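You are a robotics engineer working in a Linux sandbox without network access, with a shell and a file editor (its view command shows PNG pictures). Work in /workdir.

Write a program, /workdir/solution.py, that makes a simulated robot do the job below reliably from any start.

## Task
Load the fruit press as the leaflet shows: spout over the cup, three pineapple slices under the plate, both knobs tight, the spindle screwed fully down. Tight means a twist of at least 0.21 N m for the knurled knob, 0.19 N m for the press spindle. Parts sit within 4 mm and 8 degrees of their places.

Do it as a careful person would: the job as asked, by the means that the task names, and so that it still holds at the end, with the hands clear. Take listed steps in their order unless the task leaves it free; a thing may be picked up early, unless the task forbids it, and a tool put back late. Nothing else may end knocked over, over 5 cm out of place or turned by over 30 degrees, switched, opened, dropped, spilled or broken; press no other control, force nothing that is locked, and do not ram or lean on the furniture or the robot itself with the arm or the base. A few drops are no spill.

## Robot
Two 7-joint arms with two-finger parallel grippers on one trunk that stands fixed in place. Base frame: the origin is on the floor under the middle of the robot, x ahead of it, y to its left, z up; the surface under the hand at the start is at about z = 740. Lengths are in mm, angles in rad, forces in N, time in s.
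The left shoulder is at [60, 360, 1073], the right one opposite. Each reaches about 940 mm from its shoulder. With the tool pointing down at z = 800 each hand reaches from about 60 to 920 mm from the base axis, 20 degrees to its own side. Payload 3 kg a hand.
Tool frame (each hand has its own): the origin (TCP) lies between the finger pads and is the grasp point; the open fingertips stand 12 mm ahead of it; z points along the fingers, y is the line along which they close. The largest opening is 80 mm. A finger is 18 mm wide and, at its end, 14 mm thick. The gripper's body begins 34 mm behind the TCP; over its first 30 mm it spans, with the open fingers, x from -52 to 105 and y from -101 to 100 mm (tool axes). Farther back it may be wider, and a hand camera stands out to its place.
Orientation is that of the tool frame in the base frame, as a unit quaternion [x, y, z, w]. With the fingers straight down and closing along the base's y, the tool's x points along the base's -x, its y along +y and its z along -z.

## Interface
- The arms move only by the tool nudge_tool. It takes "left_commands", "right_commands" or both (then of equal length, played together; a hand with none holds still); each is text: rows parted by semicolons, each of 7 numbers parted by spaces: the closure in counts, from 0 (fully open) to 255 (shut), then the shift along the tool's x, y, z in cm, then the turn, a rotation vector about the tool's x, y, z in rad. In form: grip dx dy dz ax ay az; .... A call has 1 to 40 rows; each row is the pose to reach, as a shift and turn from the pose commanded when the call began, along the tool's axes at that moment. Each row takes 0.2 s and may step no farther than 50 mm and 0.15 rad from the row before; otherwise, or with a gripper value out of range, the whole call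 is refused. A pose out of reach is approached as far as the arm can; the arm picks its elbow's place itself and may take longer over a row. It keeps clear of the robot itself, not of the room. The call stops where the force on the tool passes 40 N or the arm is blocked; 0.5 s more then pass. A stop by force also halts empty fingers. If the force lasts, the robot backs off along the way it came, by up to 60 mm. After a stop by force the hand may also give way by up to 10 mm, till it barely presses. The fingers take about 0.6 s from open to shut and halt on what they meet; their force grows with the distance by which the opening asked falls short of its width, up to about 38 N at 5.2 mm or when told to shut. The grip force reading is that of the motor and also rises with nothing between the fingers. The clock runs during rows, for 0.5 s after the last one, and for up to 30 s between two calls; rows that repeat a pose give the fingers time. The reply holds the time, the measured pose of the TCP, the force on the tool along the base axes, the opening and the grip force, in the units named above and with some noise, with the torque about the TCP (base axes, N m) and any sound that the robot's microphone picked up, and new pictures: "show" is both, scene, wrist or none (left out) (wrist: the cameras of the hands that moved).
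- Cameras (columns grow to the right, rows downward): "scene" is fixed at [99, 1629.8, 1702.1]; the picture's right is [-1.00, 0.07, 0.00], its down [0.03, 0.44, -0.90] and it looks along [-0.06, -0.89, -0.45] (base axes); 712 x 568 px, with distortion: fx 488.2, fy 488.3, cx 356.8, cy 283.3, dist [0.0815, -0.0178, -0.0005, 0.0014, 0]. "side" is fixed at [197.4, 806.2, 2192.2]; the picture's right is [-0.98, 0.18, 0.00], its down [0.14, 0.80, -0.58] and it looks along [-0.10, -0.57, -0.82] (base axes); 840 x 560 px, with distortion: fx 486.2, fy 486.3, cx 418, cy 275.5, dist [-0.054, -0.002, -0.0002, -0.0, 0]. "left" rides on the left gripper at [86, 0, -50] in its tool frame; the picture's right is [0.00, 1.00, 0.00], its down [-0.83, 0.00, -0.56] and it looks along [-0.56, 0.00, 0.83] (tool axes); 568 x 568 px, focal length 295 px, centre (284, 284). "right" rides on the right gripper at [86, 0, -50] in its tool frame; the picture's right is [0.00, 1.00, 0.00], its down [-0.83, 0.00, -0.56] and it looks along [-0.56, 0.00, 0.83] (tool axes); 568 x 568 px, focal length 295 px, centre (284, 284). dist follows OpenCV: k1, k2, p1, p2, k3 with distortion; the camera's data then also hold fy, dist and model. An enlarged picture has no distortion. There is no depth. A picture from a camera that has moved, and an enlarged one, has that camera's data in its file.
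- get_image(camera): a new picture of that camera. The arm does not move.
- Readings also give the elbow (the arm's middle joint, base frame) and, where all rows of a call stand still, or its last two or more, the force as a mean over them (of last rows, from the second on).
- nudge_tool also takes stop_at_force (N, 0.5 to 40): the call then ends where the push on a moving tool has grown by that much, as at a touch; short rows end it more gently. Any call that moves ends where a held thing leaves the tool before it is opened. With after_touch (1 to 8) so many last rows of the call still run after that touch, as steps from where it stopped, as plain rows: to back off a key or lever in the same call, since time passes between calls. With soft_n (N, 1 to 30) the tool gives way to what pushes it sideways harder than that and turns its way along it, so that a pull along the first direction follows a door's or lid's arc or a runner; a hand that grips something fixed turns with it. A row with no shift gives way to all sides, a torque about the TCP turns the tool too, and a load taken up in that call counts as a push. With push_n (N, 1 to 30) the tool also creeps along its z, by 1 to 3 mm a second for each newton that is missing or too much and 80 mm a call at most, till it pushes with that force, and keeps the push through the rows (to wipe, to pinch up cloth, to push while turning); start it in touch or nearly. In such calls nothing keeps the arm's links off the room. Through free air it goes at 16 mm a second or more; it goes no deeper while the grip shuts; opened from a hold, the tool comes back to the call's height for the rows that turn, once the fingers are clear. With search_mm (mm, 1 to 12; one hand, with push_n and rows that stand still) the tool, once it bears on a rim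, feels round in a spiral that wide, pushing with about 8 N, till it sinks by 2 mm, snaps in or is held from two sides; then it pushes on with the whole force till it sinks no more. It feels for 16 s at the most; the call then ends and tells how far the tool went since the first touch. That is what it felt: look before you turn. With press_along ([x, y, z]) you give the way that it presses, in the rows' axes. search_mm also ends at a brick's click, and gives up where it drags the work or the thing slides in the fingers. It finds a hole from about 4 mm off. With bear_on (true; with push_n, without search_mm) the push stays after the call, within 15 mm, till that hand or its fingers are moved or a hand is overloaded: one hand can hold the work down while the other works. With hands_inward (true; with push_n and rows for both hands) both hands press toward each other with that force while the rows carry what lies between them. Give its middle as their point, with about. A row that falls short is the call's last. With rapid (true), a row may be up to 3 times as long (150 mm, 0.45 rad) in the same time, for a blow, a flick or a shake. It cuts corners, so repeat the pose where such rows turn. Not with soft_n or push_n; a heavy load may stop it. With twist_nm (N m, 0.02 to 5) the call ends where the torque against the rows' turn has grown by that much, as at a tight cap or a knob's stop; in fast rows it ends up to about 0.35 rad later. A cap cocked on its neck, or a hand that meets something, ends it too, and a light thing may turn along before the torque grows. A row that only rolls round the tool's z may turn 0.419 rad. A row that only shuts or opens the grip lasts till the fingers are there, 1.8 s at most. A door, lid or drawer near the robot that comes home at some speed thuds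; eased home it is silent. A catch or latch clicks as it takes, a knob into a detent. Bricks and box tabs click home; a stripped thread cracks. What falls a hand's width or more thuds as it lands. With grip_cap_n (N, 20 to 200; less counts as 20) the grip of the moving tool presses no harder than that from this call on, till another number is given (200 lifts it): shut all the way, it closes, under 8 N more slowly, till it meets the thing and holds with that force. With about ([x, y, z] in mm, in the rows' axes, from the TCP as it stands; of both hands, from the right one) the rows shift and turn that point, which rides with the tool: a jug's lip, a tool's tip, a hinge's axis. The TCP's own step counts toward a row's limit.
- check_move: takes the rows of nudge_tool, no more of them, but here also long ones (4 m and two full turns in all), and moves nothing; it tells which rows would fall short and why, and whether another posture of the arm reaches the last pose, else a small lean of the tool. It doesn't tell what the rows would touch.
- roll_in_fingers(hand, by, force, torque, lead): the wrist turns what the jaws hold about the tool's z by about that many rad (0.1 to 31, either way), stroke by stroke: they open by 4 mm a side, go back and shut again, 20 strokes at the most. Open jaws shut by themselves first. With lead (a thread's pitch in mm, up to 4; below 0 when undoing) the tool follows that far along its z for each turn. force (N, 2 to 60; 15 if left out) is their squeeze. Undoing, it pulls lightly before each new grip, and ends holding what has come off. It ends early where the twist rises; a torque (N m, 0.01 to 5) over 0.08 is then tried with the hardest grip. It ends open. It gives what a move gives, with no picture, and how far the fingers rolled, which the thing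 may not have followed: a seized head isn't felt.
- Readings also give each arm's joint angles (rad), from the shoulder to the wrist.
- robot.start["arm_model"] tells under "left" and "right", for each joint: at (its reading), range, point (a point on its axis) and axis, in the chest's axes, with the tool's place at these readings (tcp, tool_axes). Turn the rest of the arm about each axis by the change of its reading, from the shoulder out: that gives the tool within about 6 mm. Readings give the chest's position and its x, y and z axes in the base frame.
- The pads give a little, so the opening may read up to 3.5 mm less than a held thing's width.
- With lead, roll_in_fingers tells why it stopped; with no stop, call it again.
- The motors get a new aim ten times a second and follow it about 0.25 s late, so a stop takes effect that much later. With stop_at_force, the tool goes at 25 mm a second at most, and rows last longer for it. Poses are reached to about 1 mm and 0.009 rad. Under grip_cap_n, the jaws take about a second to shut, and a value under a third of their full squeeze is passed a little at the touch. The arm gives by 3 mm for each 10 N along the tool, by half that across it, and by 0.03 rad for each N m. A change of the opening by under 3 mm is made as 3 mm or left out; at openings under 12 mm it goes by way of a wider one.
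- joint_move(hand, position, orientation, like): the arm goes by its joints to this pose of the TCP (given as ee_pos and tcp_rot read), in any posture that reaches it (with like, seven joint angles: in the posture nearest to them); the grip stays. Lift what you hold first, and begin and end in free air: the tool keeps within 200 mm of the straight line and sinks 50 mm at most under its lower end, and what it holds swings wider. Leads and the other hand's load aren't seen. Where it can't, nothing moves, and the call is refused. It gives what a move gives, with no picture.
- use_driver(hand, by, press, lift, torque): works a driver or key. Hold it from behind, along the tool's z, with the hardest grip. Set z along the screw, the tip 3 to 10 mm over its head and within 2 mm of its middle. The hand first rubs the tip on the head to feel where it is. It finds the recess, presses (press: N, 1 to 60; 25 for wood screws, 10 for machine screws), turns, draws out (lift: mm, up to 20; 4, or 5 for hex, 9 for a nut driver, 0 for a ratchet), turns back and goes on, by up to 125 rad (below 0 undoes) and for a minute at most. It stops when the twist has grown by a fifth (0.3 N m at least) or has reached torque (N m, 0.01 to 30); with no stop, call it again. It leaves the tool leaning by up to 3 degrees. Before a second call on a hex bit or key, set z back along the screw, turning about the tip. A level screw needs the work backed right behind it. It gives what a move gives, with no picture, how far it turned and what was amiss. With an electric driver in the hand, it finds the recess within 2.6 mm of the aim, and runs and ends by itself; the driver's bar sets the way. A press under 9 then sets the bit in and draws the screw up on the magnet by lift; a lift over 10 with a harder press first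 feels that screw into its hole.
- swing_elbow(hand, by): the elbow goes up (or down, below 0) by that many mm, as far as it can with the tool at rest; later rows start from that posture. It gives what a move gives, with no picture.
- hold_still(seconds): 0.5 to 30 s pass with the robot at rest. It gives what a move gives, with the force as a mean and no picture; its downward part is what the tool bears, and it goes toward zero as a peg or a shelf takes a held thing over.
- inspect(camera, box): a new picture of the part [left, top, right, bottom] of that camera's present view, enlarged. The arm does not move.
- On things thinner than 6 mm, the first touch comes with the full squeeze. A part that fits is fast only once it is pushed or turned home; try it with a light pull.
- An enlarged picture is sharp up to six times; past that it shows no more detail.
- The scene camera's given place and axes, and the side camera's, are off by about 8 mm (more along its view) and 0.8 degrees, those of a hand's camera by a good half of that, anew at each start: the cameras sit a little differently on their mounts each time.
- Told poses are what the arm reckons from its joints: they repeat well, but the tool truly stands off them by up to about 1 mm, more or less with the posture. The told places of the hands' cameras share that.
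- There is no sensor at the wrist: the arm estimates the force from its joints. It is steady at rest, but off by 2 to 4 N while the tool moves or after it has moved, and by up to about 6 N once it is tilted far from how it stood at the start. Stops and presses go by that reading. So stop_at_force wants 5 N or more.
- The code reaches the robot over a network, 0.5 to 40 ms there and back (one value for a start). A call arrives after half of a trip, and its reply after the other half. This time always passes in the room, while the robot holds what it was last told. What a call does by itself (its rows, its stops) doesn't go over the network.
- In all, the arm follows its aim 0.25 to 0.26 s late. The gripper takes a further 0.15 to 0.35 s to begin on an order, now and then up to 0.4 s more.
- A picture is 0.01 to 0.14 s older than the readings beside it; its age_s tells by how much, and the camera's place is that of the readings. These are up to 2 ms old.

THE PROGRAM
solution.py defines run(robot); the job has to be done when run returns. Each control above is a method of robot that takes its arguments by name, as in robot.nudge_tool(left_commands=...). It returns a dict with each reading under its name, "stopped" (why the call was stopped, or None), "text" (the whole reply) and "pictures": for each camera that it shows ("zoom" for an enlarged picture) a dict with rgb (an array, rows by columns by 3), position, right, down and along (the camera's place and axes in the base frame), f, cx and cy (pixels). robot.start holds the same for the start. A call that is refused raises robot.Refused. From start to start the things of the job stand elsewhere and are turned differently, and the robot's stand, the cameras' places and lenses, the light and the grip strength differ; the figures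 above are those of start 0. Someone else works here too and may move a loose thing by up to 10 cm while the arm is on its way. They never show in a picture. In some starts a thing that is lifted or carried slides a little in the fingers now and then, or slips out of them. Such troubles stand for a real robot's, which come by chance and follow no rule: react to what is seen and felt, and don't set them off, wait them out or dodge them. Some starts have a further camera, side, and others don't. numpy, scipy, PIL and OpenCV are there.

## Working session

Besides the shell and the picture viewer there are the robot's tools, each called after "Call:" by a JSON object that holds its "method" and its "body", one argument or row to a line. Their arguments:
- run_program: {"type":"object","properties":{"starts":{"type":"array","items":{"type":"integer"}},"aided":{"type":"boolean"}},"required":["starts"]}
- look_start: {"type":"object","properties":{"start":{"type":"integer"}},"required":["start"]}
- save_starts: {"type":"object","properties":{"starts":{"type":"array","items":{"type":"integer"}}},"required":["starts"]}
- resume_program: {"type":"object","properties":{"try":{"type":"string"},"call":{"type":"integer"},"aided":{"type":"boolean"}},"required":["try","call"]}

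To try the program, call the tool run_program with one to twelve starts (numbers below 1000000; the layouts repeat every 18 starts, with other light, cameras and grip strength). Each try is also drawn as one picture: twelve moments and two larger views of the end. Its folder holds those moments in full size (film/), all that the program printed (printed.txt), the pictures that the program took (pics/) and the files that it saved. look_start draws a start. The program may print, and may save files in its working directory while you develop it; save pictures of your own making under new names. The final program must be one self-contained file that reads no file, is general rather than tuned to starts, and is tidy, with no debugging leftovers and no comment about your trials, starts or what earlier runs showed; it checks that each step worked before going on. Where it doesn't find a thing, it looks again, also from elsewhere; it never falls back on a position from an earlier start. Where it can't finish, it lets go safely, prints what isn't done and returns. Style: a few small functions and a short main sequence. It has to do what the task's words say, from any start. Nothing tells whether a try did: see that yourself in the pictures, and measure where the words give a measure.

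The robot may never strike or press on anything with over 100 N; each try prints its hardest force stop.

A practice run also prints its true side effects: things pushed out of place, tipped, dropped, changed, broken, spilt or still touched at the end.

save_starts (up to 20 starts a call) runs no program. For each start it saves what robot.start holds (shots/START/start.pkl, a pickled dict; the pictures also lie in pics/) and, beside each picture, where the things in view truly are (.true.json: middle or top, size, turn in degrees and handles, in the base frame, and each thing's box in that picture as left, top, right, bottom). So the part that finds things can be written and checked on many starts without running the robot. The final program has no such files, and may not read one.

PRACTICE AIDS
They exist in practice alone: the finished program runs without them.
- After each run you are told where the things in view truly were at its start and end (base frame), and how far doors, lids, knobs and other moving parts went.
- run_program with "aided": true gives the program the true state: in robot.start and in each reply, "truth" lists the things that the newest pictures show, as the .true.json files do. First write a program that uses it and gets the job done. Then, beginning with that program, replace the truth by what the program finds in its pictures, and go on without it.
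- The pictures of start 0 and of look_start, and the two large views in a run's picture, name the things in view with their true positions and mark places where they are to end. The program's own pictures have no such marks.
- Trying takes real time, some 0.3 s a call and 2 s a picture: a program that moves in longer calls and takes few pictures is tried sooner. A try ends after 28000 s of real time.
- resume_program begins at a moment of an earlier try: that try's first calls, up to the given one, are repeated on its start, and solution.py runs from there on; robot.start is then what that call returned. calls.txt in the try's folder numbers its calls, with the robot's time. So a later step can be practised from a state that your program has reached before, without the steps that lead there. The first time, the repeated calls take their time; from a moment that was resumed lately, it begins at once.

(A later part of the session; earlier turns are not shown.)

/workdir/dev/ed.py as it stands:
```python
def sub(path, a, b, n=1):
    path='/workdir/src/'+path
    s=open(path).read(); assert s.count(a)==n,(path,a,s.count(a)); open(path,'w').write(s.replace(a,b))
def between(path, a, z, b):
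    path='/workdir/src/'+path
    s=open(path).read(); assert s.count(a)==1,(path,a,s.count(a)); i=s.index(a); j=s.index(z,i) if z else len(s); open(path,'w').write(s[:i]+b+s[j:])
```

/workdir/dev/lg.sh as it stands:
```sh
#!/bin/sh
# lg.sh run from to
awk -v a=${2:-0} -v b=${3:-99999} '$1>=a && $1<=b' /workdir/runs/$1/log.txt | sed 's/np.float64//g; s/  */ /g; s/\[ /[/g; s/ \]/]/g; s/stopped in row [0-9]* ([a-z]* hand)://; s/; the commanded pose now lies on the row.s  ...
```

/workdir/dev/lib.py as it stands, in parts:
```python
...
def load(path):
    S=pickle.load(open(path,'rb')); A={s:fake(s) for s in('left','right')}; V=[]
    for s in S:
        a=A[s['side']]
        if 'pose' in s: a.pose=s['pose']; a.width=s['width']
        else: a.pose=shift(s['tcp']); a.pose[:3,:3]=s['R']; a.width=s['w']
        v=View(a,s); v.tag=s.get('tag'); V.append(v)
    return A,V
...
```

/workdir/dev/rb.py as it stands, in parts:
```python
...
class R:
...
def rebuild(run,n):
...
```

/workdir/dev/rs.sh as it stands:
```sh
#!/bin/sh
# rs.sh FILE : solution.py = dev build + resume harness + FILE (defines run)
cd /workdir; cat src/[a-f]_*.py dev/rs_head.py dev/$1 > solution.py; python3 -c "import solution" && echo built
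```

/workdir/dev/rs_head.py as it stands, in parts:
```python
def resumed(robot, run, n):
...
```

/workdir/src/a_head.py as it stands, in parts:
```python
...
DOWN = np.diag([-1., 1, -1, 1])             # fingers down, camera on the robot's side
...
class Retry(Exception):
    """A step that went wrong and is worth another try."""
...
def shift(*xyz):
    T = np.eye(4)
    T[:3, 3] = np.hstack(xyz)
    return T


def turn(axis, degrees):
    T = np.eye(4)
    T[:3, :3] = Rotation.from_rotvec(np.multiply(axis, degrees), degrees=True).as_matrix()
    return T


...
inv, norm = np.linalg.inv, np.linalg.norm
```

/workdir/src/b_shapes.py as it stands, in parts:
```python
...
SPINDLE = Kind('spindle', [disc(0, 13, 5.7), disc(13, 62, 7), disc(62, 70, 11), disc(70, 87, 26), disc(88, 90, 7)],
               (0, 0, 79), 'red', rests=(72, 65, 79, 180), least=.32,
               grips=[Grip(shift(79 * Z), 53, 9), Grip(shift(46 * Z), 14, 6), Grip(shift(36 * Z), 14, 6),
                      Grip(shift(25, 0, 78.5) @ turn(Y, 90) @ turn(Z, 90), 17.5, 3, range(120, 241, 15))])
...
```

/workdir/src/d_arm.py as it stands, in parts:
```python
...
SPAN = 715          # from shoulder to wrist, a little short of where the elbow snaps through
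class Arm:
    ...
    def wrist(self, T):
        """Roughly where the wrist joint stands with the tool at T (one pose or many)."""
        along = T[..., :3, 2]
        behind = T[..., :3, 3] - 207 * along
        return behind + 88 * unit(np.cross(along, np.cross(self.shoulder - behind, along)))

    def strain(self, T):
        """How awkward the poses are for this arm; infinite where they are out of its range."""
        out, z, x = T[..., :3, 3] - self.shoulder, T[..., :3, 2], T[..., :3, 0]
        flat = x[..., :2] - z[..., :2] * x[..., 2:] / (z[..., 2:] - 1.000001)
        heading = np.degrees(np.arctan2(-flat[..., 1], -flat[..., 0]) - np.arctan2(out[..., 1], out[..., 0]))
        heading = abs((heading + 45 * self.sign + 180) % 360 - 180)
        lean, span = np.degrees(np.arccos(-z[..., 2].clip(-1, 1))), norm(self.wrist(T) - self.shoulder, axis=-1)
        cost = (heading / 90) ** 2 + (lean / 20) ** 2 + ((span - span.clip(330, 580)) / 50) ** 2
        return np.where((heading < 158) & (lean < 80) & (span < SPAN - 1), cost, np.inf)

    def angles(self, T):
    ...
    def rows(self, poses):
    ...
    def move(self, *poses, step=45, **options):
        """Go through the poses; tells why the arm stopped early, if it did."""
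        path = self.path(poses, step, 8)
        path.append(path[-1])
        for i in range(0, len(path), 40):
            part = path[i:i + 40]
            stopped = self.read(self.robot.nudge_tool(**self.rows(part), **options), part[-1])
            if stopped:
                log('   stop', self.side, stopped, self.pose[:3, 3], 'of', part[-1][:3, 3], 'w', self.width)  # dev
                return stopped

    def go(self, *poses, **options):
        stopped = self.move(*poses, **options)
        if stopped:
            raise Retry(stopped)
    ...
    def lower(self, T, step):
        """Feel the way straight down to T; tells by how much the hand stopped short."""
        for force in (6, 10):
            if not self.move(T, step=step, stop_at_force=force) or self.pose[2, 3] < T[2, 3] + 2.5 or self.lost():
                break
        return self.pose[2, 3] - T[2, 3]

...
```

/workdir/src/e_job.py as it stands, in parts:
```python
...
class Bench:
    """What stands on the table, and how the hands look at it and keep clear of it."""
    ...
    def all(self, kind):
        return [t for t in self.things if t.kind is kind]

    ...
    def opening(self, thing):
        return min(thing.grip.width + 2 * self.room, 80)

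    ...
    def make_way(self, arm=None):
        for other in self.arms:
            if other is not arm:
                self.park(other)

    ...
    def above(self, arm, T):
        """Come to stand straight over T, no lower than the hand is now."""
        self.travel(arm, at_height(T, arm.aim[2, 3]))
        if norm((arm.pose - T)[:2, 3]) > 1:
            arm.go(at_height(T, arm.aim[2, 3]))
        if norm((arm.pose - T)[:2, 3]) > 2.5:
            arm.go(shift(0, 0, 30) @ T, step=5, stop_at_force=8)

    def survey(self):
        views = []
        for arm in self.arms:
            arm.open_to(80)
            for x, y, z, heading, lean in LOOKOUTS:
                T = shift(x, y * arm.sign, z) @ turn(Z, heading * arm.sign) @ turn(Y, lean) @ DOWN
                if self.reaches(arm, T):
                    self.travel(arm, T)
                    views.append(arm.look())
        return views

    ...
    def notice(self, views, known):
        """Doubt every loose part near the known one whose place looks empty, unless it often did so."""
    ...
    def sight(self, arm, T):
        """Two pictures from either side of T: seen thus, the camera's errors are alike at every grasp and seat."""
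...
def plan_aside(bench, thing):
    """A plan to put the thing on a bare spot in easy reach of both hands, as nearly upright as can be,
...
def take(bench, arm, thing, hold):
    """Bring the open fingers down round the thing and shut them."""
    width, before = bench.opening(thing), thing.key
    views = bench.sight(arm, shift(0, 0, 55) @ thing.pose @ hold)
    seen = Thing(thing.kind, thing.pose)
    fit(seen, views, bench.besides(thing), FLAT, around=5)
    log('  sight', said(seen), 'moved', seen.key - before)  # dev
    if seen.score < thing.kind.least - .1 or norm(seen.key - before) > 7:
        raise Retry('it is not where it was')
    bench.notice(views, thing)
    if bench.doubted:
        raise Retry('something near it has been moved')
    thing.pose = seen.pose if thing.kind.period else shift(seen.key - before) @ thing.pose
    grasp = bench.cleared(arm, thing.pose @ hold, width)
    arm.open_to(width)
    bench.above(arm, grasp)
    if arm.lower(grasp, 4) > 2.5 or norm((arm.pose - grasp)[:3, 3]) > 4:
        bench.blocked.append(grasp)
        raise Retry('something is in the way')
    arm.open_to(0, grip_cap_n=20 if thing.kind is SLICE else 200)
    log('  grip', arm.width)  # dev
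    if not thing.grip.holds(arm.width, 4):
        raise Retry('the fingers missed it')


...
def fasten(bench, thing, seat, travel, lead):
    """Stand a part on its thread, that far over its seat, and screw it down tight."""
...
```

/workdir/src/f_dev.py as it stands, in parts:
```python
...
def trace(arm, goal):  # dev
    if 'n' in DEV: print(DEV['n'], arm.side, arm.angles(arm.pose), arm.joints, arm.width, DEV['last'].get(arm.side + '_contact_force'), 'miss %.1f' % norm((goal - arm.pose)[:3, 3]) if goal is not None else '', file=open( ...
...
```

Call:
{"method": "run_program", "body": {
  "starts": [116,117,118,119,120,121,122,123],
  "aided": true
}}

```text
start 116: the program ran to its end; ended at 1666 s after 848 calls; force stops 0; side effects: none; picture: runs/033_start116/film.png
truly, at the start (base frame, mm): fruit press frame middle [600.0, -50.0, 829.0], turned -90.0 degrees; juice cup middle [681.0, 295.0, 764.0], turned -43.0 degrees; spouted juice pan middle [647.0, 157.0, 755.0], turned -90.0 degrees; perforated sleeve middle [672.0, 384.0, 775.0], turned -87.0 degrees; pineapple slice middle [557.0, 292.0, 752.0], turned -157.0 degrees; pineapple slice middle [366.0, 317.0, 748.0], turned -103.0 degrees; pineapple slice middle [538.0, 129.0, 752.0], turned 10.0 degrees; press plate middle [532.0, -451.0, 757.0], turned -123.0 degrees; press crossbar middle [596.0, -309.0, 770.0], turned -92.0 degrees; knurled knob middle [720.0, -191.0, 751.0], turned -62.0 degrees; knurled knob middle [433.0, -400.0, 749.0], turned 178.0 degrees; press spindle middle [544.0, -205.0, 765.0], turned 88.0 degrees; press parts board middle [596.0, -309.0, 765.0], turned -92.0 degrees; fruit press leaflet middle [871.0, -66.0, 873.0], turned -91.0 degrees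; red press tray middle [610.0, 215.0, 745.0], turned -90.0 degrees
truly, at the end (base frame, mm): fruit press frame middle [600.0, -51.0, 829.0], turned -91.0 degrees; juice cup middle [538.0, -51.0, 772.0], turned -25.0 degrees; spouted juice pan middle [616.0, -51.0, 807.0], turned -90.0 degrees; perforated sleeve middle [631.0, -51.0, 835.0], turned -121.0 degrees; pineapple slice middle [631.0, -54.0, 829.0], turned -173.0 degrees; pineapple slice middle [632.0, -49.0, 846.0], turned -105.0 degrees; pineapple slice middle [630.0, -52.0, 812.0], turned -9.0 degrees; press plate middle [632.0, -52.0, 866.0], turned -78.0 degrees; press crossbar middle [630.0, -52.0, 902.0], turned -91.0 degrees; knurled knob middle [631.0, 16.0, 915.0], turned 37.0 degrees; knurled knob middle [630.0, -120.0, 915.0], turned -145.0 degrees; press spindle middle [412.0, -184.0, 785.0], turned -24.0 degrees; press parts board middle [596.0, -309.0, 765.0], turned -92.0 degrees
knob: stopped in row 5 (right hand): the held thing left the tool; the commanded pose is now the measured one; trying again
knob: something is in the way; trying again
knob: stopped in row 4 (left hand): the held thing left the tool; the commanded pose is now the measured one; trying again
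spindle: stopped in row 4 (left hand): the held thing left the tool; the commanded pose is now the measured one; trying again
Stopped: row 1 steps farther than a row can; nothing moved. Not done: spindle.
Traceback (most recent call last):
  File "solution.py", line 1496, in run
    load_press(bench, todo)
    ~~~~~~~~~~^^^^^^^^^^^^^
  File "solution.py", line 1488, in load_press
    fasten(bench, *bench.all(SPINDLE), shift(0, 0, 139.5), 12, 2)
    ~~~~~~^^^^^^^^^^^^^^^^^^^^^^^^^^^^^^^^^^^^^^^^^^^^^^^^^^^^^^^
  File "solution.py", line 1469, in fasten
    attempts(bench, thing.kind.name, step)
    ~~~~~~~~^^^^^^^^^^^^^^^^^^^^^^^^^^^^^^
  File "solution.py", line 1390, in attempts
    if step():
       ~~~~^^
  File "solution.py", line 1463, in step
    install(bench, thing, shift(0, 0, travel) @ seat)
    ~~~~~~~^^^^^^^^^^^^^^^^^^^^^^^^^^^^^^^^^^^^^^^^^^
  File "solution.py", line 1435, in install
    attempts(bench, kind.name, step)
    ~~~~~~~~^^^^^^^^^^^^^^^^^^^^^^^^
  File "solution.py", line 1390, in attempts
    if step():
       ~~~~^^
  File "solution.py", line 1428, in step
    pick(bench, arm, thing, hold)
    ~~~~^^^^^^^^^^^^^^^^^^^^^^^^^
  File "solution.py", line 1210, in pick
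    take(bench, arm, thing, hold)
    ~~~~^^^^^^^^^^^^^^^^^^^^^^^^^
  File "solution.py", line 1199, in take
    bench.above(arm, grasp)
    ~~~~~~~~~~~^^^^^^^^^^^^
  File "solution.py", line 888, in above
    arm.go(shift(0, 0, 30) @ T, step=5, stop_at_force=8)
    ~~~~~~^^^^^^^^^^^^^^^^^^^^^^^^^^^^^^^^^^^^^^^^^^^^^^
  File "solution.py", line 723, in go
    stopped = self.move(*poses, **options)
  File "solution.py", line 717, in move
    stopped = self.read(self.robot.nudge_tool(**self.rows(part), **options), part[-1])
                        ~~~~~~~~~~~~~~~~~~~~~^^^^^^^^^^^^^^^^^^^^^^^^^^^^^^
  File "solution.py", line 1518, in g
    r = f(**k)  # dev
Refused: row 1 steps farther than a row can; nothing moved

start 117: the program ran to its end; ended at 1435 s after 591 calls; force stops 0; side effects: none; picture: runs/033_start117/film.png
truly, at the start (base frame, mm): fruit press frame middle [604.0, -150.0, 829.0], turned -90.0 degrees; juice cup middle [673.0, 269.0, 760.0], turned -114.0 degrees; spouted juice pan middle [647.0, 57.0, 755.0], turned -90.0 degrees; perforated sleeve middle [685.0, 165.0, 779.0], turned -90.0 degrees; pineapple slice middle [555.0, 195.0, 752.0], turned 100.0 degrees; pineapple slice middle [577.0, 285.0, 748.0], turned 169.0 degrees; pineapple slice middle [528.0, 60.0, 752.0], turned -16.0 degrees; press plate middle [434.0, -446.0, 751.0], turned -147.0 degrees; press crossbar middle [618.0, -404.0, 770.0], turned -84.0 degrees; knurled knob middle [524.0, -373.0, 759.0], turned 154.0 degrees; knurled knob middle [563.0, -525.0, 759.0], turned -128.0 degrees; press spindle middle [671.0, -351.0, 767.0], turned -131.0 degrees; red press tray middle [610.0, 115.0, 745.0], turned -90.0 degrees; press parts board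 middle [618.0, -404.0, 765.0], turned -84.0 degrees; fruit press leaflet middle [864.0, -168.0, 873.0], turned -91.0 degrees
truly, at the end (base frame, mm): fruit press frame middle [604.0, -150.0, 829.0], turned -90.0 degrees; juice cup middle [541.0, -150.0, 772.0], turned -83.0 degrees; spouted juice pan middle [620.0, -151.0, 807.0], turned -91.0 degrees; perforated sleeve middle [635.0, -151.0, 835.0], turned -95.0 degrees; pineapple slice middle [632.0, -151.0, 829.0], turned 99.0 degrees; pineapple slice middle [634.0, -150.0, 846.0], turned 155.0 degrees; pineapple slice middle [635.0, -150.0, 812.0], turned -42.0 degrees; press plate middle [635.0, -151.0, 866.0], turned -126.0 degrees; press crossbar middle [634.0, -150.0, 902.0], turned -90.0 degrees; knurled knob middle [634.0, -82.0, 915.0], turned 170.0 degrees; knurled knob middle [634.0, -218.0, 915.0], turned -111.0 degrees; press spindle middle [634.0, -150.0, 924.0], turned -112.0 degrees; press parts board middle [618.0, -404.0, 765.0], turned -84.0 degrees
knob: the fingers missed it; trying again

start 118: the program ran to its end; ended at 1683 s after 701 calls; force stops 0; side effects: none; picture: runs/033_start118/film.png
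truly, at the start (base frame, mm): fruit press frame middle [667.0, -109.0, 829.0], turned -83.0 degrees; juice cup middle [677.0, 331.0, 760.0], turned -55.0 degrees; spouted juice pan middle [700.0, 105.0, 755.0], turned -90.0 degrees; perforated sleeve middle [738.0, 212.0, 779.0], turned -90.0 degrees; pineapple slice middle [584.0, 168.0, 752.0], turned 5.0 degrees; pineapple slice middle [478.0, 153.0, 748.0], turned -93.0 degrees; pineapple slice middle [591.0, 77.0, 752.0], turned 10.0 degrees; press plate middle [502.0, -347.0, 751.0], turned -4.0 degrees; press crossbar middle [650.0, -355.0, 770.0], turned -90.0 degrees; knurled knob middle [754.0, -260.0, 759.0], turned -163.0 degrees; knurled knob middle [578.0, -350.0, 759.0], turned 107.0 degrees; press spindle middle [809.0, -347.0, 757.0], turned 1.0 degrees; red press tray middle [663.0, 163.0, 745.0], turned -90.0 degrees; press parts board middle [650.0, -355.0, 765.0], turned -90.0 degrees
truly, at the end (base frame, mm): fruit press frame middle [667.0, -109.0, 829.0], turned -83.0 degrees; juice cup middle [604.0, -115.0, 772.0], turned -36.0 degrees; spouted juice pan middle [683.0, -106.0, 807.0], turned -83.0 degrees; perforated sleeve middle [698.0, -105.0, 835.0], turned -88.0 degrees; pineapple slice middle [697.0, -105.0, 829.0], turned 10.0 degrees; pineapple slice middle [697.0, -106.0, 846.0], turned -119.0 degrees; pineapple slice middle [698.0, -103.0, 812.0], turned -13.0 degrees; press plate middle [697.0, -104.0, 866.0], turned 11.0 degrees; press crossbar middle [697.0, -105.0, 902.0], turned -83.0 degrees; knurled knob middle [689.0, -37.0, 915.0], turned -95.0 degrees; knurled knob middle [705.0, -173.0, 915.0], turned 116.0 degrees; press spindle middle [697.0, -105.0, 924.0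], turned 97.0 degrees; press parts board middle [650.0, -355.0, 765.0], turned -90.0 degrees
crossbar: something near it has been moved; trying again

start 119: the program ran to its end; ended at 1577 s after 690 calls; force stops 0; side effects: none; picture: runs/033_start119/film.png
truly, at the start (base frame, mm): fruit press frame middle [724.0, -106.0, 829.0], turned -89.0 degrees; juice cup middle [735.0, 244.0, 764.0], turned -85.0 degrees; spouted juice pan middle [771.0, 99.0, 755.0], turned -85.0 degrees; perforated sleeve middle [798.0, 210.0, 779.0], turned -85.0 degrees; pineapple slice middle [656.0, 212.0, 752.0], turned 125.0 degrees; pineapple slice middle [522.0, 188.0, 748.0], turned 126.0 degrees; pineapple slice middle [664.0, 61.0, 752.0], turned 15.0 degrees; press plate middle [607.0, -352.0, 761.0], turned 175.0 degrees; press crossbar middle [700.0, -355.0, 770.0], turned -90.0 degrees; knurled knob middle [786.0, -249.0, 759.0], turned -118.0 degrees; knurled knob middle [588.0, -502.0, 749.0], turned 60.0 degrees; press spindle middle [763.0, -464.0, 762.0], turned 113.0 degrees; red press tray middle [728.0, 153.0, 745.0], turned -85.0 degrees; press parts board middle [700.0, -355.0, 765.0], turned -90.0 degrees
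truly, at the end (base frame, mm): fruit press frame middle [724.0, -106.0, 829.0], turned -89.0 degrees; juice cup middle [662.0, -109.0, 772.0], turned -57.0 degrees; spouted juice pan middle [740.0, -106.0, 807.0], turned -87.0 degrees; perforated sleeve middle [755.0, -106.0, 835.0], turned -134.0 degrees; pineapple slice middle [754.0, -104.0, 829.0], turned 127.0 degrees; pineapple slice middle [754.0, -106.0, 846.0], turned 102.0 degrees; pineapple slice middle [754.0, -106.0, 812.0], turned 12.0 degrees; press plate middle [755.0, -106.0, 866.0], turned 171.0 degrees; press crossbar middle [754.0, -106.0, 902.0], turned -88.0 degrees; knurled knob middle [752.0, -38.0, 915.0], turned -124.0 degrees; knurled knob middle [755.0, -174.0, 915.0], turned 64.0 degrees; press spindle middle [754.0, -106.0, 924.0], turned -144.0 degrees
slice: the fingers missed it; trying again

start 120: the program ran to its end; ended at 1456 s after 608 calls; force stops 0; side effects: none; picture: runs/033_start120/film.png
truly, at the start (base frame, mm): fruit press frame middle [587.0, -56.0, 829.0], turned 91.0 degrees; juice cup middle [588.0, 301.0, 764.0], turned -67.0 degrees; spouted juice pan middle [647.0, 157.0, 755.0], turned -90.0 degrees; perforated sleeve middle [685.0, 265.0, 779.0], turned -90.0 degrees; pineapple slice middle [427.0, 336.0, 748.0], turned -46.0 degrees; pineapple slice middle [372.0, 190.0, 748.0], turned -31.0 degrees; pineapple slice middle [522.0, 134.0, 752.0], turned 70.0 degrees; press plate middle [501.0, -323.0, 761.0], turned -43.0 degrees; press crossbar middle [600.0, -305.0, 770.0], turned -90.0 degrees; knurled knob middle [479.0, -195.0, 751.0], turned 38.0 degrees; knurled knob middle [455.0, -425.0, 749.0], turned -100.0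 degrees; press spindle middle [661.0, -235.0, 767.0], turned 154.0 degrees; red press tray middle [610.0, 215.0, 745.0], turned -90.0 degrees; press parts board middle [600.0, -305.0, 765.0], turned -90.0 degrees; fruit press leaflet middle [867.0, -81.0, 873.0], turned -90.0 degrees
truly, at the end (base frame, mm): fruit press frame middle [587.0, -56.0, 829.0], turned 91.0 degrees; juice cup middle [650.0, -55.0, 772.0], turned -35.0 degrees; spouted juice pan middle [571.0, -56.0, 807.0], turned 91.0 degrees; perforated sleeve middle [557.0, -57.0, 835.0], turned -114.0 degrees; pineapple slice middle [557.0, -57.0, 846.0], turned -87.0 degrees; pineapple slice middle [558.0, -57.0, 829.0], turned -57.0 degrees; pineapple slice middle [557.0, -57.0, 812.0], turned 51.0 degrees; press plate middle [557.0, -56.0, 866.0], turned -19.0 degrees; press crossbar middle [557.0, -57.0, 902.0], turned 91.0 degrees; knurled knob middle [558.0, -124.0, 915.0], turned 104.0 degrees; knurled knob middle [556.0, 12.0, 915.0], turned -73.0 degrees; press spindle middle [557.0, -57.0, 924.0], turned -77.0 degrees; press parts board middle [600.0, -305.0, 765.0], turned -90.0 degrees

start 121: the program ran to its end; ended at 1726 s after 748 calls; force stops 0; side effects: none; picture: runs/033_start121/film.png
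truly, at the start (base frame, mm): fruit press frame middle [609.0, -6.0, 829.0], turned -96.0 degrees; juice cup middle [679.0, 364.0, 764.0], turned -85.0 degrees; spouted juice pan middle [714.0, 218.0, 755.0], turned -85.0 degrees; perforated sleeve middle [742.0, 329.0, 779.0], turned -85.0 degrees; pineapple slice middle [589.0, 433.0, 748.0], turned 129.0 degrees; pineapple slice middle [491.0, 272.0, 748.0], turned -56.0 degrees; pineapple slice middle [608.0, 181.0, 752.0], turned 15.0 degrees; press plate middle [484.0, -289.0, 751.0], turned 50.0 degrees; press crossbar middle [632.0, -260.0, 770.0], turned -86.0 degrees; knurled knob middle [559.0, -204.0, 759.0], turned -48.0 degrees; knurled knob middle [556.0, -404.0, 754.0], turned -5.0 degrees; press spindle middle [715.0, -204.0, 762.0], turned 175.0 degrees; red press tray middle [672.0, 272.0, 745.0], turned -85.0 degrees; press parts board middle [632.0, -260.0, 765.0], turned -86.0 degrees
truly, at the end (base frame, mm): fruit press frame middle [608.0, -7.0, 829.0], turned -97.0 degrees; juice cup middle [546.0, 1.0, 772.0], turned -78.0 degrees; spouted juice pan middle [622.0, -9.0, 807.0], turned -97.0 degrees; perforated sleeve middle [637.0, -11.0, 835.0], turned -104.0 degrees; pineapple slice middle [638.0, -10.0, 846.0], turned 109.0 degrees; pineapple slice middle [638.0, -10.0, 829.0], turned -83.0 degrees; pineapple slice middle [637.0, -11.0, 812.0], turned -8.0 degrees; press plate middle [638.0, -11.0, 866.0], turned 77.0 degrees; press crossbar middle [638.0, -10.0, 902.0], turned -97.0 degrees; knurled knob middle [646.0, 57.0, 915.0], turned -64.0 degrees; knurled knob middle [629.0, -78.0, 915.0], turned -105.0 degrees; press spindle middle [638.0, -10.0, 924.0], turned -104.0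 degrees
sleeve: it is not where it was; trying again
knob: stopped in row 8 (right hand): the held thing left the tool; the commanded pose is now the measured one; trying again

start 122: the program ran to its end; ended at 1483 s after 641 calls; force stops 0; side effects: none; picture: runs/033_start122/film.png
truly, at the start (base frame, mm): fruit press frame middle [674.0, -93.0, 829.0], turned -97.0 degrees; juice cup middle [698.0, 266.0, 764.0], turned -91.0 degrees; spouted juice pan middle [717.0, 117.0, 755.0], turned -91.0 degrees; perforated sleeve middle [757.0, 224.0, 779.0], turned -91.0 degrees; pineapple slice middle [596.0, 274.0, 752.0], turned 137.0 degrees; pineapple slice middle [414.0, 132.0, 748.0], turned 151.0 degrees; pineapple slice middle [607.0, 92.0, 752.0], turned 9.0 degrees; press plate middle [507.0, -454.0, 751.0], turned 169.0 degrees; press crossbar middle [656.0, -354.0, 770.0], turned -91.0 degrees; knurled knob middle [717.0, -274.0, 759.0], turned -94.0 degrees; knurled knob middle [629.0, -522.0, 749.0], turned 73.0 degrees; press spindle middle [602.0, -257.0, 766.0], turned 50.0 degrees; red press tray middle [681.0, 176.0, 745.0], turned -91.0 degrees; press parts board middle [656.0, -354.0, 765.0], turned -91.0 degrees
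truly, at the end (base frame, mm): fruit press frame middle [674.0, -92.0, 829.0], turned -97.0 degrees; juice cup middle [613.0, -85.0, 772.0], turned -75.0 degrees; spouted juice pan middle [690.0, -94.0, 807.0], turned -97.0 degrees; perforated sleeve middle [704.0, -96.0, 835.0], turned -117.0 degrees; pineapple slice middle [704.0, -96.0, 846.0], turned 145.0 degrees; pineapple slice middle [703.0, -99.0, 829.0], turned 128.0 degrees; pineapple slice middle [704.0, -96.0, 812.0], turned 4.0 degrees; press plate middle [705.0, -95.0, 866.0], turned -156.0 degrees; press crossbar middle [705.0, -96.0, 902.0], turned -97.0 degrees; knurled knob middle [712.0, -29.0, 915.0], turned -111.0 degrees; knurled knob middle [695.0, -164.0, 915.0], turned -154.0 degrees; press spindle middle [705.0, -96.0, 924.0], turned -135.0 degrees; press parts board middle [656.0, -354.0, 765.0], turned -91.0 degrees

start 123: the program ran to its end; ended at 1903 s after 781 calls; force stops 0; side effects: none; picture: runs/033_start123/film.png
truly, at the start (base frame, mm): fruit press frame middle [618.0, -1.0, 829.0], turned -84.0 degrees; juice cup middle [658.0, 419.0, 760.0], turned -115.0 degrees; spouted juice pan middle [669.0, 200.0, 755.0], turned -90.0 degrees; perforated sleeve middle [707.0, 308.0, 779.0], turned -90.0 degrees; pineapple slice middle [560.0, 344.0, 752.0], turned -90.0 degrees; pineapple slice middle [560.0, 258.0, 752.0], turned -40.0 degrees; pineapple slice middle [559.0, 172.0, 752.0], turned 10.0 degrees; press plate middle [461.0, -295.0, 757.0], turned -14.0 degrees; press crossbar middle [600.0, -255.0, 770.0], turned -90.0 degrees; knurled knob middle [538.0, -195.0, 759.0], turned -104.0 degrees; knurled knob middle [469.0, -411.0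, 749.0], turned -124.0 degrees; press spindle middle [692.0, -304.0, 767.0], turned 68.0 degrees; red press tray middle [632.0, 258.0, 745.0], turned -90.0 degrees; fruit press leaflet middle [878.0, -20.0, 873.0], turned -90.0 degrees; press parts board middle [600.0, -255.0, 765.0], turned -90.0 degrees
truly, at the end (base frame, mm): fruit press frame middle [618.0, -3.0, 829.0], turned -85.0 degrees; juice cup middle [555.0, -8.0, 772.0], turned -105.0 degrees; spouted juice pan middle [633.0, -2.0, 807.0], turned -85.0 degrees; perforated sleeve middle [648.0, -2.0, 835.0], turned -114.0 degrees; pineapple slice middle [649.0, -2.0, 829.0], turned -50.0 degrees; pineapple slice middle [649.0, -1.0, 812.0], turned 1.0 degrees; press plate middle [648.0, -2.0, 866.0], turned 7.0 degrees; press crossbar middle [648.0, -1.0, 902.0], turned -85.0 degrees; knurled knob middle [642.0, 67.0, 915.0], turned -125.0 degrees; knurled knob middle [653.0, -68.0, 915.0], turned 160.0 degrees; press spindle middle [648.0, -1.0, 924.0], turned 112.0 degrees; press parts board middle [600.0, -255.0, 765.0], turned -90.0 degrees
```

```bash
cd /workdir; W=210 dev/lg.sh 033_start116 690 | grep -v "no plan" | tail -50; tail -14 runs/033_start116/trace.txt | cut -c1-200
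```

```text
 694 1267 hold same 0.63 best 0.60 moved [-0.5 -0. 0.3 -0. 0.3 0.] bias [-0.3 -0.1 -1.2] w 27.6 knob 0.74 [661.9 -126.5 959.8] t0.3 [err [-0.1 -1.4 0.3] t0]
 694 1267 track frame 0.61 [630.6 -50. 795.8] t0.1 [err [0.8 -0.2 -1.] t0] moved [-0.1 0.4 -0.3] scores [0.61]
 697 1273 stop right  FORCE [631.1 -118. 931.8] of [631. -118. 925.8] w 27.6
 698 1275 stop right  FORCE [630.9 -117.9 931.2] of [631. -118. 925.8] w 27.6
 699 1290 search : [-1.0, -1.8, -0.2] chest position: [-0.1, -0.0, 1073.1] chest axes: [[1.0, 0.0, 0.0], [0.0, 1.0, 0.0], [0.0, 0.0, 1.0]
 700 1290 hold same 0.58 best 0.55 moved [0.2 -0.1 -0.2 0. 0.6 0.] bias [-0.3 -0.2 -1.2] w 27.6 knob 0.74 [629.6 -120.6 926.] t0.2 [err [-0.4 -0.6 0.5] t0]
 700 1290 put short 0.8 off [-1.3 -2.4]
 709 1300 track frame 0.61 [630.6 -51.2 795.6] t0.2 [err [0.8 -0.2 -1.2] t0] moved [0. -1.2 -0.2] scores [0.61]
 709 1300 track knob 0.74 [630.2 -119.5 924.8] t0.0 [err [0.2 0.5 -0.7] t0] moved [-0.1 -0.1 -0.2] scores [0.66, 0.74]
 709 1300 seat knob [-0.2 -0. 0.] 0.0
 709 1300 TIGHTEN knob
 714 1304 sight knob 0.66 [629.9 -120. 925.9] t0.0 [err [-0.1 0. 0.4] t0] moved [-0.4 -0.5 1.]
 718 1311 grip 27.6
 719 1376 roll 0.27 None 18.5 7 [629.6 -119.8 929.3] 42.8
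 720 1439 roll 0.27 None 16.057 6 [629.6 -120.5 925.6] 42.8
 721 1474 roll 0.27 the twist at the wrist rose to the torque asked for 3.211 4 [629.4 -120.4 924.8] 42.8
 722 1489 roll 0.36 None 0.995 2 [629. -120.1 924.9] 43.2
 723 1502 roll 0.24 the twist at the wrist rose to the torque asked for 0.0 2 [629.4 -120.2 924.8] 45.2
 731 1510 track frame 0.60 [630.6 -51.6 794.9] t0.5 [err [0.9 -0.6 -1.8] t0] moved [0.1 -0.4 -0.7] scores [0.6]
 731 1510 track knob 0.70 [630. -119.6 916.8] t0.0 [err [0. 0.4 -1.7] t0] moved [0.4 0.8 -1.3] scores [0.63, 0.7]
 731 1510 seat knob [-1. 0.1 0.] 0.0
 737 1516 track spindle 0.48 [543.1 -238.5 778.8] t67.2 [err [0.1 -2.2 0.6] t68] moved [-0.2 -0.2 0.2] scores [0.48]
 737 1516 INSTALL spindle
 743 1523 track spindle 0.47 [543.5 -238.5 778.1] t67.2 [err [0.4 -2.2 -0.1] t68] moved [0.4 0. -0.7] scores [0.47]
 743 1523 seat spindle [186.9 -85.3 -191.4] 67.2
 745 1523 plan right cost 1.7 room 8 w 53 pick [543.5 -238.5 778.1 -2.8 0.1 0. 88.2] put [386.2 -138. 770.3 1.7 1. 0. 120.] 2
 749 1528 sight spindle 0.56 [542.9 -236.5 776.9] t67.2 [err [-0. -0.1 -1.3] t68] moved [-0.6 2. -1.2]
 753 1536 grip 53.6
 758 1541 hold same 0.56 best 0.57 moved [-3.4 0.1 3.3 0. 4.1 0.] bias [-1.3 0.7 -6.8] w 53.6 spindle 0.47 [385.8 -138.1 799.8] t71.8 [err [-0.2 -0.1 -0.9] t73]
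 768 1554 track spindle 0.50 [386. -136.2 768.6] t70.9 [err [1. -1.3 0.5] t72] moved [-0.2 1.7 -1.9] scores [0.5]
 768 1554 seat spindle [86.1 -243.8 -200.8] 70.9
 771 1560 plan left cost 8.1 room 8 w 53 pick [386. -136.2 768.6 26.8 15.4 0. -60.2] put [630.6 -52.4 969.4 -38.7 -10. 0. -75.5] 2
 775 1566 sight spindle 0.32 [386.3 -137.4 767.8] t70.9 [err [1.5 -2.4 -0.3] t72] moved [0.3 -1.2 -0.8]
 779 1574 grip 54.0
 783 1579 stop left  the held thing left the tool; the commanded pose is now the measured one [385.7 -137.4 929.9] of [599.7 -61. 1005.2] w 0.0
 783 1579 RETRY spindle  the held thing left the tool; the commanded pose is now the measured one
 793 1595 track spindle -0.03 [382.7 -137.8 931.] t70.6 [err [-45.2 74.1 134.7] t180] moved [-3.1 -0. 0.4] scores [-0.03]
 793 1595 guess spindle 0.70 [412.8 -184. 748.6] t178.1 [err [-0.3 -0. -2.4] t180]
 801 1611 track spindle 0.67 [411.3 -185.2 748.8] t179.4 [err [-0.6 -0.9 -2.2] t180] moved [-1.6 -1.2 0.2] scores [0.67]
 801 1611 seat spindle [134.8 -218.1 -220.7] 179.4
 809 1629 track frame 0.63 [631. -52.1 795.6] t0.3 [err [1. -0.8 -1.3] t0] moved [0.3 -0.5 0.7] scores [0.63]
 809 1629 track cup 0.91 [538.4 -51.7 771.2] t0.0 [err [0.4 -0.7 -0.7] t0] moved [-0.3 -0. -0.6] scores [0.82, 0.91]
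 816 1640 track frame 0.60 [630.7 -52.3 795.9] t0.0 [err [0.9 -0.9 -0.9] t0] moved [-0.3 -0.2 0.2] scores [0.6]
 816 1640 track pan 0.78 [631.1 -51.8 806.9] t0.0 [err [1.1 -0.8 -0.1] t0] moved [-0.2 -0. -0.] scores [0.69, 0.78]
 836 1644 plan left cost 21.9 room 5 w 14 pick [411.4 -184.9 781.8 52.9 -45. 0. -130.2] put [370.5 -110.9 762. -19.4 -28.3 0. -61.2] 6
 840 1653 sight spindle 0.70 [412.4 -185.2 747.7] t179.4 [err [0.6 -0.9 -3.3] t180] moved [1.2 0. -1.1]
 845 1657 FAILED row 1 steps farther than a row can; nothing moved
 848 1666 END
808 right [521.3 -61.  881.9   4.8  -8.6   0.   30.1] [-0.154, 0.34, 0.688, 2.321, -0.522, 0.429, 0.424] 80.0 [-1.6, 0.2, -1.0] miss 0.7
811 right [609.6 -64.9 955.1   4.8  -8.6   0.   30.1] [-0.211, 0.384, 0.731, 2.039, -0.398, 0.674, 0.23] 80.0 [-2.6, -0.8, -0.3] miss 1.1
813 right [ 399.3 -450.3 1079.6    0.5   -0.1    0.    -0.1] [-0.628, -0.663, 0.33, 2.637, 0.227, 1.152, -0.457] 80.0 [-1.5, -0.3, -1.0] miss 0.9
815 right [609.5 -39.  956.1  -5.2  -8.7   0.  -30. ] [-0.286, 0.569, 0.955, 1.88, -0.768, 0.976, 1.56] 80.0 [-2.9, 1.1, -1.0] miss 0.7
817 right [ 399.4 -450.1 1079.4    0.3    0.     0.     0. ] [-0.627, -0.663, 0.332, 2.637, 0.227, 1.152, -0.457] 80.0 [-2.7, -0.5, 0.0] miss 0.9
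837 left [ 388.5 -152.3 1080.3   51.7  -44.2    0.  -127.6] [0.745, 0.709, 0.805, 1.421, -1.293, 2.162, -0.738] 80.0 [-0.5, -0.5, -1.5] miss 201.4
839 left [ 388.5 -152.  1080.3   51.8  -44.3    0.  -127.6] [0.745, 0.707, 0.805, 1.422, -1.293, 2.161, -0.738] 80.0 [-0.7, -0.3, -1.7] miss 213.4
841 left [ 388.6 -152.  1080.3   51.8  -44.3    0.  -127.6] [0.745, 0.707, 0.805, 1.422, -1.293, 2.161, -0.738] 24.0 [-0.7, -0.3, -1.8] miss 0.1
842 left [ 388.5 -152.  1080.4   51.8  -44.3    0.  -127.6] [0.745, 0.707, 0.805, 1.422, -1.293, 2.161, -0.738] 24.0 [-0.7, -0.3, -1.8] miss 40.7
843 left [ 388.5 -152.  1080.4   51.8  -44.3    0.  -127.6] [0.745, 0.707, 0.805, 1.422, -1.293, 2.161, -0.738] 24.0 [-0.6, -0.3, -1.7] miss 40.7
844 left [ 388.6 -151.9 1079.3   51.8  -44.3    0.  -127.6] [0.745, 0.709, 0.805, 1.424, -1.293, 2.161, -0.737] 24.0 [-0.7, -0.4, -1.5] miss 197.3
846 left [ 388.6 -151.9 1079.3   51.8  -44.3    0.  -127.6] [0.745, 0.709, 0.805, 1.424, -1.293, 2.161, -0.737] 30.8 [-0.6, -0.4, -1.6] miss 0.0
847 left [ 388.5 -151.6 1124.5   51.6  -44.3    0.  -127.6] [0.761, 0.66, 0.799, 1.379, -1.299, 2.194, -0.815] 30.8 [-0.7, 1.5, -3.0] miss 0.4
848 left [ 398.4  450.4 1080.4   -0.     0.1    0.     0.2] [-0.143, -0.635, -0.106, 2.642, -0.07, 1.133, -0.197] 30.8 [-0.3, -0.4, -2.7] miss 1.7
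```

```bash
cd /workdir && tail -12 runs/033_start116/texts.txt | cut -c1-400; tail -8 runs/033_start116/reach.txt | cut -c1-420; sed -n '836,850p' runs/033_start116/calls.txt; grep -h "miss [0-9]*" runs/0[23]*/trace.txt | awk '$NF>10' | wc -l; for r in runs/02[369]* runs/033*; do awk -v r=$r '$(NF-1)=="miss" && $NF>45 {n++} END{if(n) print r,n}' $r/trace.txt; done
```

```text
right_contact_force: [-1.1, 0.4, -0.8]
right_torque: [0.06, -0.18, -0.17]
right_width: 80.0
right_finger_force: 0.0
right_joint angles: [-0.565, -0.653, 0.283, 2.635, 0.182, 1.143, -0.415]
right_elbow: [-35.9, -271.1, 1372.0]
left joints allow a turn about the tool's z of: [4.189, -1.92]
chest position: [-0.2, 0.1, 1073.1]
chest axes: [[1.0, 0.0, 0.0001], [0.0, 1.0, -0.0001], [-0.0001, 0.0001, 1.0]]
hardest press of base, trunk or arm so far: 45 N
stops so far: 2
stopped in row 4 (left hand): the held thing left the tool; the commanded pose is now the measured one
836 1645.9 s check_move
837 1652.1 s nudge_tool
838 1652.2 s get_image
839 1653.0 s nudge_tool
840 1653.0 s get_image
841 1654.6 s nudge_tool
842 1655.3 s nudge_tool
843 1656.0 s nudge_tool
844 1656.8 s nudge_tool
845 1657.9 s nudge_tool
846 1659.6 s nudge_tool
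847 1665.9 s nudge_tool
93
runs/026_start104 1
runs/026_start105 1
runs/029_start110 1
runs/029_start111 1
runs/029_start112 1
runs/033_start116 4
runs/033_start121 1tail: cannot open 'runs/033_start116/reach.txt' for reading: No such file or directory
```

```bash
cd /workdir && python3 -c "
import pickle
s=pickle.load(open('shots/8/start.pkl','rb'));print(s['arm_model']['left']['range'])"; for r in runs/02[369]* runs/033*; do awk -v r=$r '$(NF-1)=="miss" && $NF>18 {print r, $0}' $r/trace.txt; done | sed 's/runs.//; s/  */ /g' | cut -c1-190 | head -40; cd dev; OMP_NUM_THREADS=1 python3 rv.py 033_start116 799 801 840
```

```text
[[-2.86234, 2.86234], [-1.72788, 1.72788], [-2.86234, 2.86234], [0.10472, 3.03687], [-2.86234, 2.86234], [-0.57596, 3.12414], [-3.64774, 2.07694]]
026_start104 359 right [ 655.7 -354.7 948.5 0. 0.2 0. 89.4] [-0.143, 0.29, 0.159, 2.021, -0.061, 0.836, -1.506] 3.9 [-0.6, -0.3, 1.1] miss 262.3
026_start105 136 right [535.8 -54.8 903.6 4.4 -0.9 0. 77.4] [0.848, 0.281, -0.284, 2.199, 0.229, 0.628, -0.958] 0.0 [0.2, -0.1, 0.5] miss 45.1
029_start110 362 right [ 651.3 -366.1 947. 0. 0. 0. 97.5] [-0.744, 0.379, 0.773, 2.032, -0.347, 0.864, -1.478] 0.0 [-0.4, -0.4, -1.2] miss 253.3
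029_start111 406 right [ 654.7 -302. 929.4 -0.1 -0.1 0. 91.5] [0.311, 0.328, -0.222, 2.028, 0.096, 0.796, -1.564] 0.0 [-0.3, -0.3, -0.7] miss 247.6
029_start112 369 right [ 595.9 -297.8 948.8 -0.1 -0.1 0. 94.1] [2.054, -0.407, -1.906, 2.213, -0.518, 0.855, -1.164] 0.0 [0.9, -1.9, -0.4] miss 248.1
029_start112 510 right [ 398.8 -155.2 902.6 -1.3 21.7 0. 82.1] [0.742, 0.023, -0.255, 2.487, 0.19, 0.99, -1.08] 0.0 [0.3, -2.0, -0.5] miss 31.7
033_start116 414 right [ 720.9 -184.4 776.7 0.9 -10.7 0. 3.1] [0.421, 0.787, -0.159, 1.782, 0.175, 0.403, 0.11] 44.8 [-0.5, 0.0, 0.9] miss 22.0
033_start116 783 left [ 385.7 -137.4 929.9 26.6 15.3 0. -60.1] [0.347, 0.86, 0.909, 1.454, -0.545, 1.688, 0.291] 0.0 [0.2, 0.1, -1.9] miss 239.4
033_start116 837 left [ 388.5 -152.3 1080.3 51.7 -44.2 0. -127.6] [0.745, 0.709, 0.805, 1.421, -1.293, 2.162, -0.738] 80.0 [-0.5, -0.5, -1.5] miss 201.4
033_start116 839 left [ 388.5 -152. 1080.3 51.8 -44.3 0. -127.6] [0.745, 0.707, 0.805, 1.422, -1.293, 2.161, -0.738] 80.0 [-0.7, -0.3, -1.7] miss 213.4
033_start116 842 left [ 388.5 -152. 1080.4 51.8 -44.3 0. -127.6] [0.745, 0.707, 0.805, 1.422, -1.293, 2.161, -0.738] 24.0 [-0.7, -0.3, -1.8] miss 40.7
033_start116 843 left [ 388.5 -152. 1080.4 51.8 -44.3 0. -127.6] [0.745, 0.707, 0.805, 1.422, -1.293, 2.161, -0.738] 24.0 [-0.6, -0.3, -1.7] miss 40.7
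033_start116 844 left [ 388.6 -151.9 1079.3 51.8 -44.3 0. -127.6] [0.745, 0.709, 0.805, 1.424, -1.293, 2.161, -0.737] 24.0 [-0.7, -0.4, -1.5] miss 197.3
033_start121 431 right [ 599.1 -120.1 965.8 8.5 -4.9 0. 59.3] [0.414, 0.195, -0.012, 2.145, 0.169, 0.67, -0.757] 0.0 [-0.9, 0.3, 1.5] miss 174.8
```

View /workdir/pics/o.png

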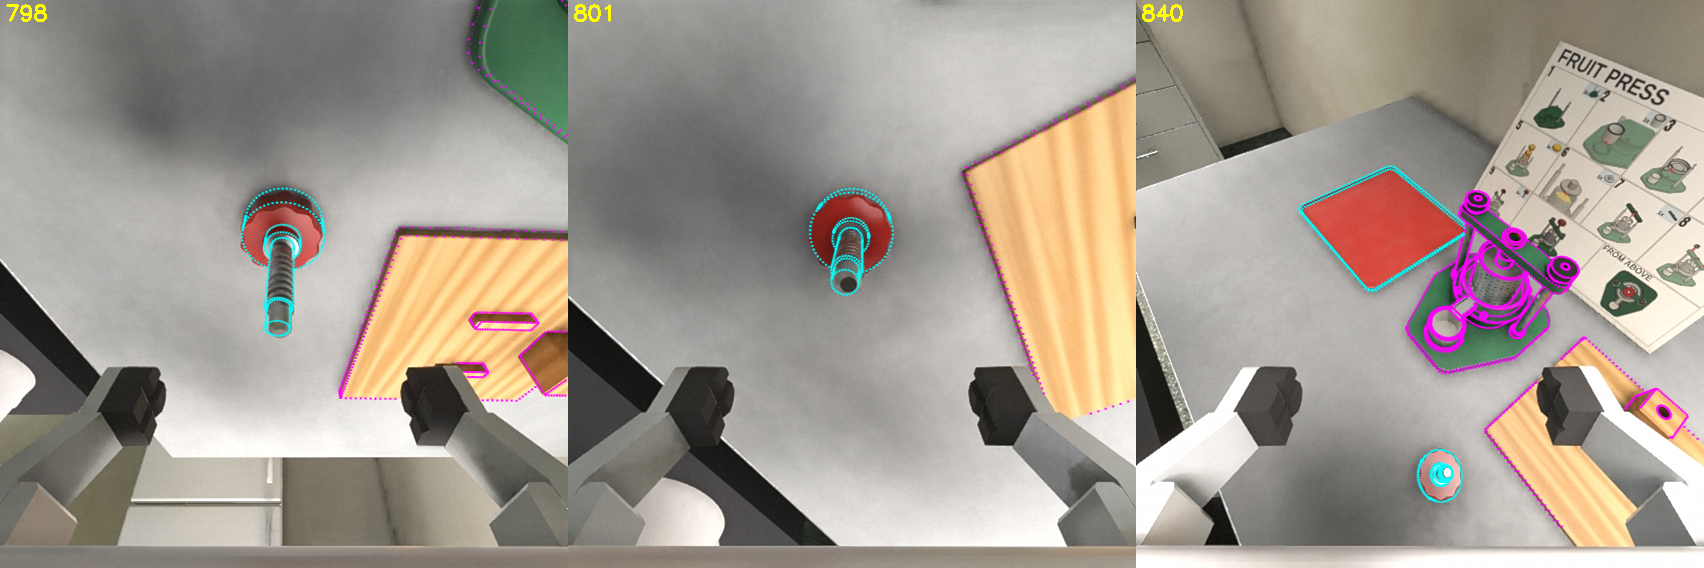

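```bash
cd /workdir/dev && cat > t31.py <<'EOF'
from rb import *
import re
b=Bench(R(8)); A={a.side:a for a in b.arms}; rows=[]
print([a.shoulder for a in b.arms])
for r in sorted(glob.glob('/workdir/runs/0[23]*/trace.txt')):
    for line in open(r):
        m=re.match(r'(\d+) (\w+) \[(.*?)\].*miss ([\d.]+)',line)
        if not m: continue
        v=np.array(m[3].split(),float); T=shift(v[:3])@turn(v[3:6],1)@turn(Z,v[6])@DOWN; a=A[m[2]]; w=a.wrist(T)
        o=a.shoulder*[1,-1,1]
        rows.append((norm((w-o)[:2]),norm(w-o),w[0],r.split('/')[3],m[1],m[2],w,float(m[4])))
print(len(rows))
seen=set()
for k in (0,2):
  seen=set()
  for x in sorted(rows,key=lambda x:x[k]):
    if x[3] in seen: continue
    seen.add(x[3]); print('%.0f %.0f %.0f'%x[:3],*x[3:])
    if len(seen)>7: break
  print()
EOF
python3 t31.py
```

```text
[array([  60.1,  360. , 1073.1]), array([  60.1, -360. , 1073.1])]
24616
183 225 197 033_start116 847 left [ 197.4 -239.2 1204.5] 0.4
248 280 223 026_start105 257 left [ 222.6 -173.   942.6] 0.9
252 272 234 024_start59 192 left [ 233.7 -176.8  972.6] 0.4
256 264 234 022_start48 756 left [ 233.8 -172.  1008.3] 1.1
273 274 287 024_start62 304 right [ 287.   207.9 1054. ] 0.9
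273 274 288 020_start8 238 right [ 287.6  208.6 1052.9] 0.6
274 274 287 025_start62 374 right [ 287.5  207.9 1053.2] 0.7
274 275 288 032_start116 258 right [ 287.8  207.2 1056.9] 0.8

183 225 197 033_start116 847 left [ 197.4 -239.2 1204.5] 0.4
248 280 223 026_start105 257 left [ 222.6 -173.   942.6] 0.9
615 621 228 025_start61 384 right [ 227.6 -231.9  990. ] 0.5
252 272 234 024_start59 192 left [ 233.7 -176.8  972.6] 0.4
504 506 234 029_start110 622 right [ 233.8 -113.1 1031.7] 0.8
256 264 234 022_start48 756 left [ 233.8 -172.  1008.3] 1.1
569 569 245 025_start58 497 right [ 244.8 -178.1 1048.7] 0.7
304 306 252 029_start112 661 left [ 252.  -124.3 1034.6] 0.9
```

```bash
cd /workdir/dev && python3 - <<'EOF'
from ed import *
sub('d_arm.py', """        lean, span = np.degrees(np.arccos(-z[..., 2].clip(-1, 1))), norm(self.wrist(T) - self.shoulder, axis=-1)
        cost = (heading / 90) ** 2 + (lean / 20) ** 2 + ((span - span.clip(330, 580)) / 50) ** 2
        return np.where((heading < 158) & (lean < 80) & (span < SPAN - 1), cost, np.inf)
""", """        lean, wrist = np.degrees(np.arccos(-z[..., 2].clip(-1, 1))), self.wrist(T)
        span = norm(wrist - self.shoulder, axis=-1)
        off_other_arm = norm(wrist[..., :2] - self.shoulder[:2] * [1, -1], axis=-1)
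        cost = (heading / 90) ** 2 + (lean / 20) ** 2 + ((span - span.clip(330, 580)) / 50) ** 2
        return np.where((heading < 158) & (lean < 80) & (span < SPAN - 1) & (off_other_arm > 260), cost, np.inf)
""")
sub('d_arm.py', """                return stopped

    def go(""", """                return stopped
            if norm((self.pose - part[-1])[:3, 3]) > 25:
                return 'the arm falls short'

    def go(""")
sub('e_job.py', """    width, before = bench.opening(thing), thing.key
    views""", """    width, before = bench.opening(thing), thing.key
    bench.blocked.append(thing.pose @ hold)     # till the hand has got there
    views""")
sub('e_job.py', """    if seen.score < thing.kind.least - .1 or norm(seen.key - before) > 7:
        raise Retry('it is not where it was')
    bench.notice(views, thing)
    if bench.doubted:
        raise Retry('something near it has been moved')
""", """    if seen.score < thing.kind.least - .1 or norm(seen.key - before) > 7:
        raise Retry('it is not where it was')
    bench.notice(views, thing)
    if bench.doubted:
        raise Retry('something near it has been moved')
""")
EOF
grep -n "blocked" ../src/*.py
```

```text
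../src/e_job.py:24:        self.blocked = []                       # grasps that the hand could not get to
../src/e_job.py:313:    for T in bench.blocked:
../src/e_job.py:410:    bench.blocked.append(thing.pose @ hold)     # till the hand has got there
../src/e_job.py:425:        bench.blocked.append(grasp)
```

```bash
cd /workdir/dev && python3 - <<'EOF'
from ed import *
sub('e_job.py', """    bench.blocked.append(thing.pose @ hold)     # till the hand has got there
    views = bench.sight(arm, shift(0, 0, 55) @ thing.pose @ hold)
""", """    with bench.heading_for(thing.pose @ hold):
        views = bench.sight(arm, shift(0, 0, 55) @ thing.pose @ hold)
""")
sub('e_job.py', """    bench.above(arm, grasp)
    if arm.lower(grasp, 4) > 2.5 or norm((arm.pose - grasp)[:3, 3]) > 4:
        bench.blocked.append(grasp)
        raise Retry('something is in the way')
""", """    with bench.heading_for(grasp):
        bench.above(arm, grasp)
        if arm.lower(grasp, 4) > 2.5 or norm((arm.pose - grasp)[:3, 3]) > 4:
            raise Retry('something is in the way')
""")
sub('e_job.py', """    def survey(self):
""", """    @contextlib.contextmanager
    def heading_for(self, grasp):
        \"\"\"A grasp on the way to which something goes wrong is shunned from then on.\"\"\"
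        self.blocked.append(grasp)
        yield
        self.blocked.pop()

    def survey(self):
""")
EOF
cat > x4.py <<'EOF'

def run(robot):
    bench = resumed(robot, '033_start116', 801)
    thing, = bench.all(SPINDLE)
    try:
        fasten(bench, thing, shift(0, 0, 139.5), 12, 2)
    except (Failed, Retry) as why: print('FAILED', why)
    bench.make_way()
EOF
OMP_NUM_THREADS=1 python3 -c "
from rb import *
b,V=rebuild('033_start116',809)
t,=b.all(SPINDLE); print(plan_aside(b,t) is not None)
"; cd ..; dev/rs.sh x4.py; sed -n '800,804p' runs/033_start116/calls.txt
```

```text
   0    0   no plan
   0    0   no plan
   0    0   plan right cost 17.9 room 5 w 14 pick [ 411.4 -184.8  795.4   44.7  -21.1    0.    64.7] put [363.8 -99.3 758.8 -44.2 -25.5   0.  120. ] 5
True
built
800 1610.8 s nudge_tool
801 1610.8 s get_image
802 1616.8 s nudge_tool
803 1616.8 s check_move
804 1620.8 s nudge_tool
```

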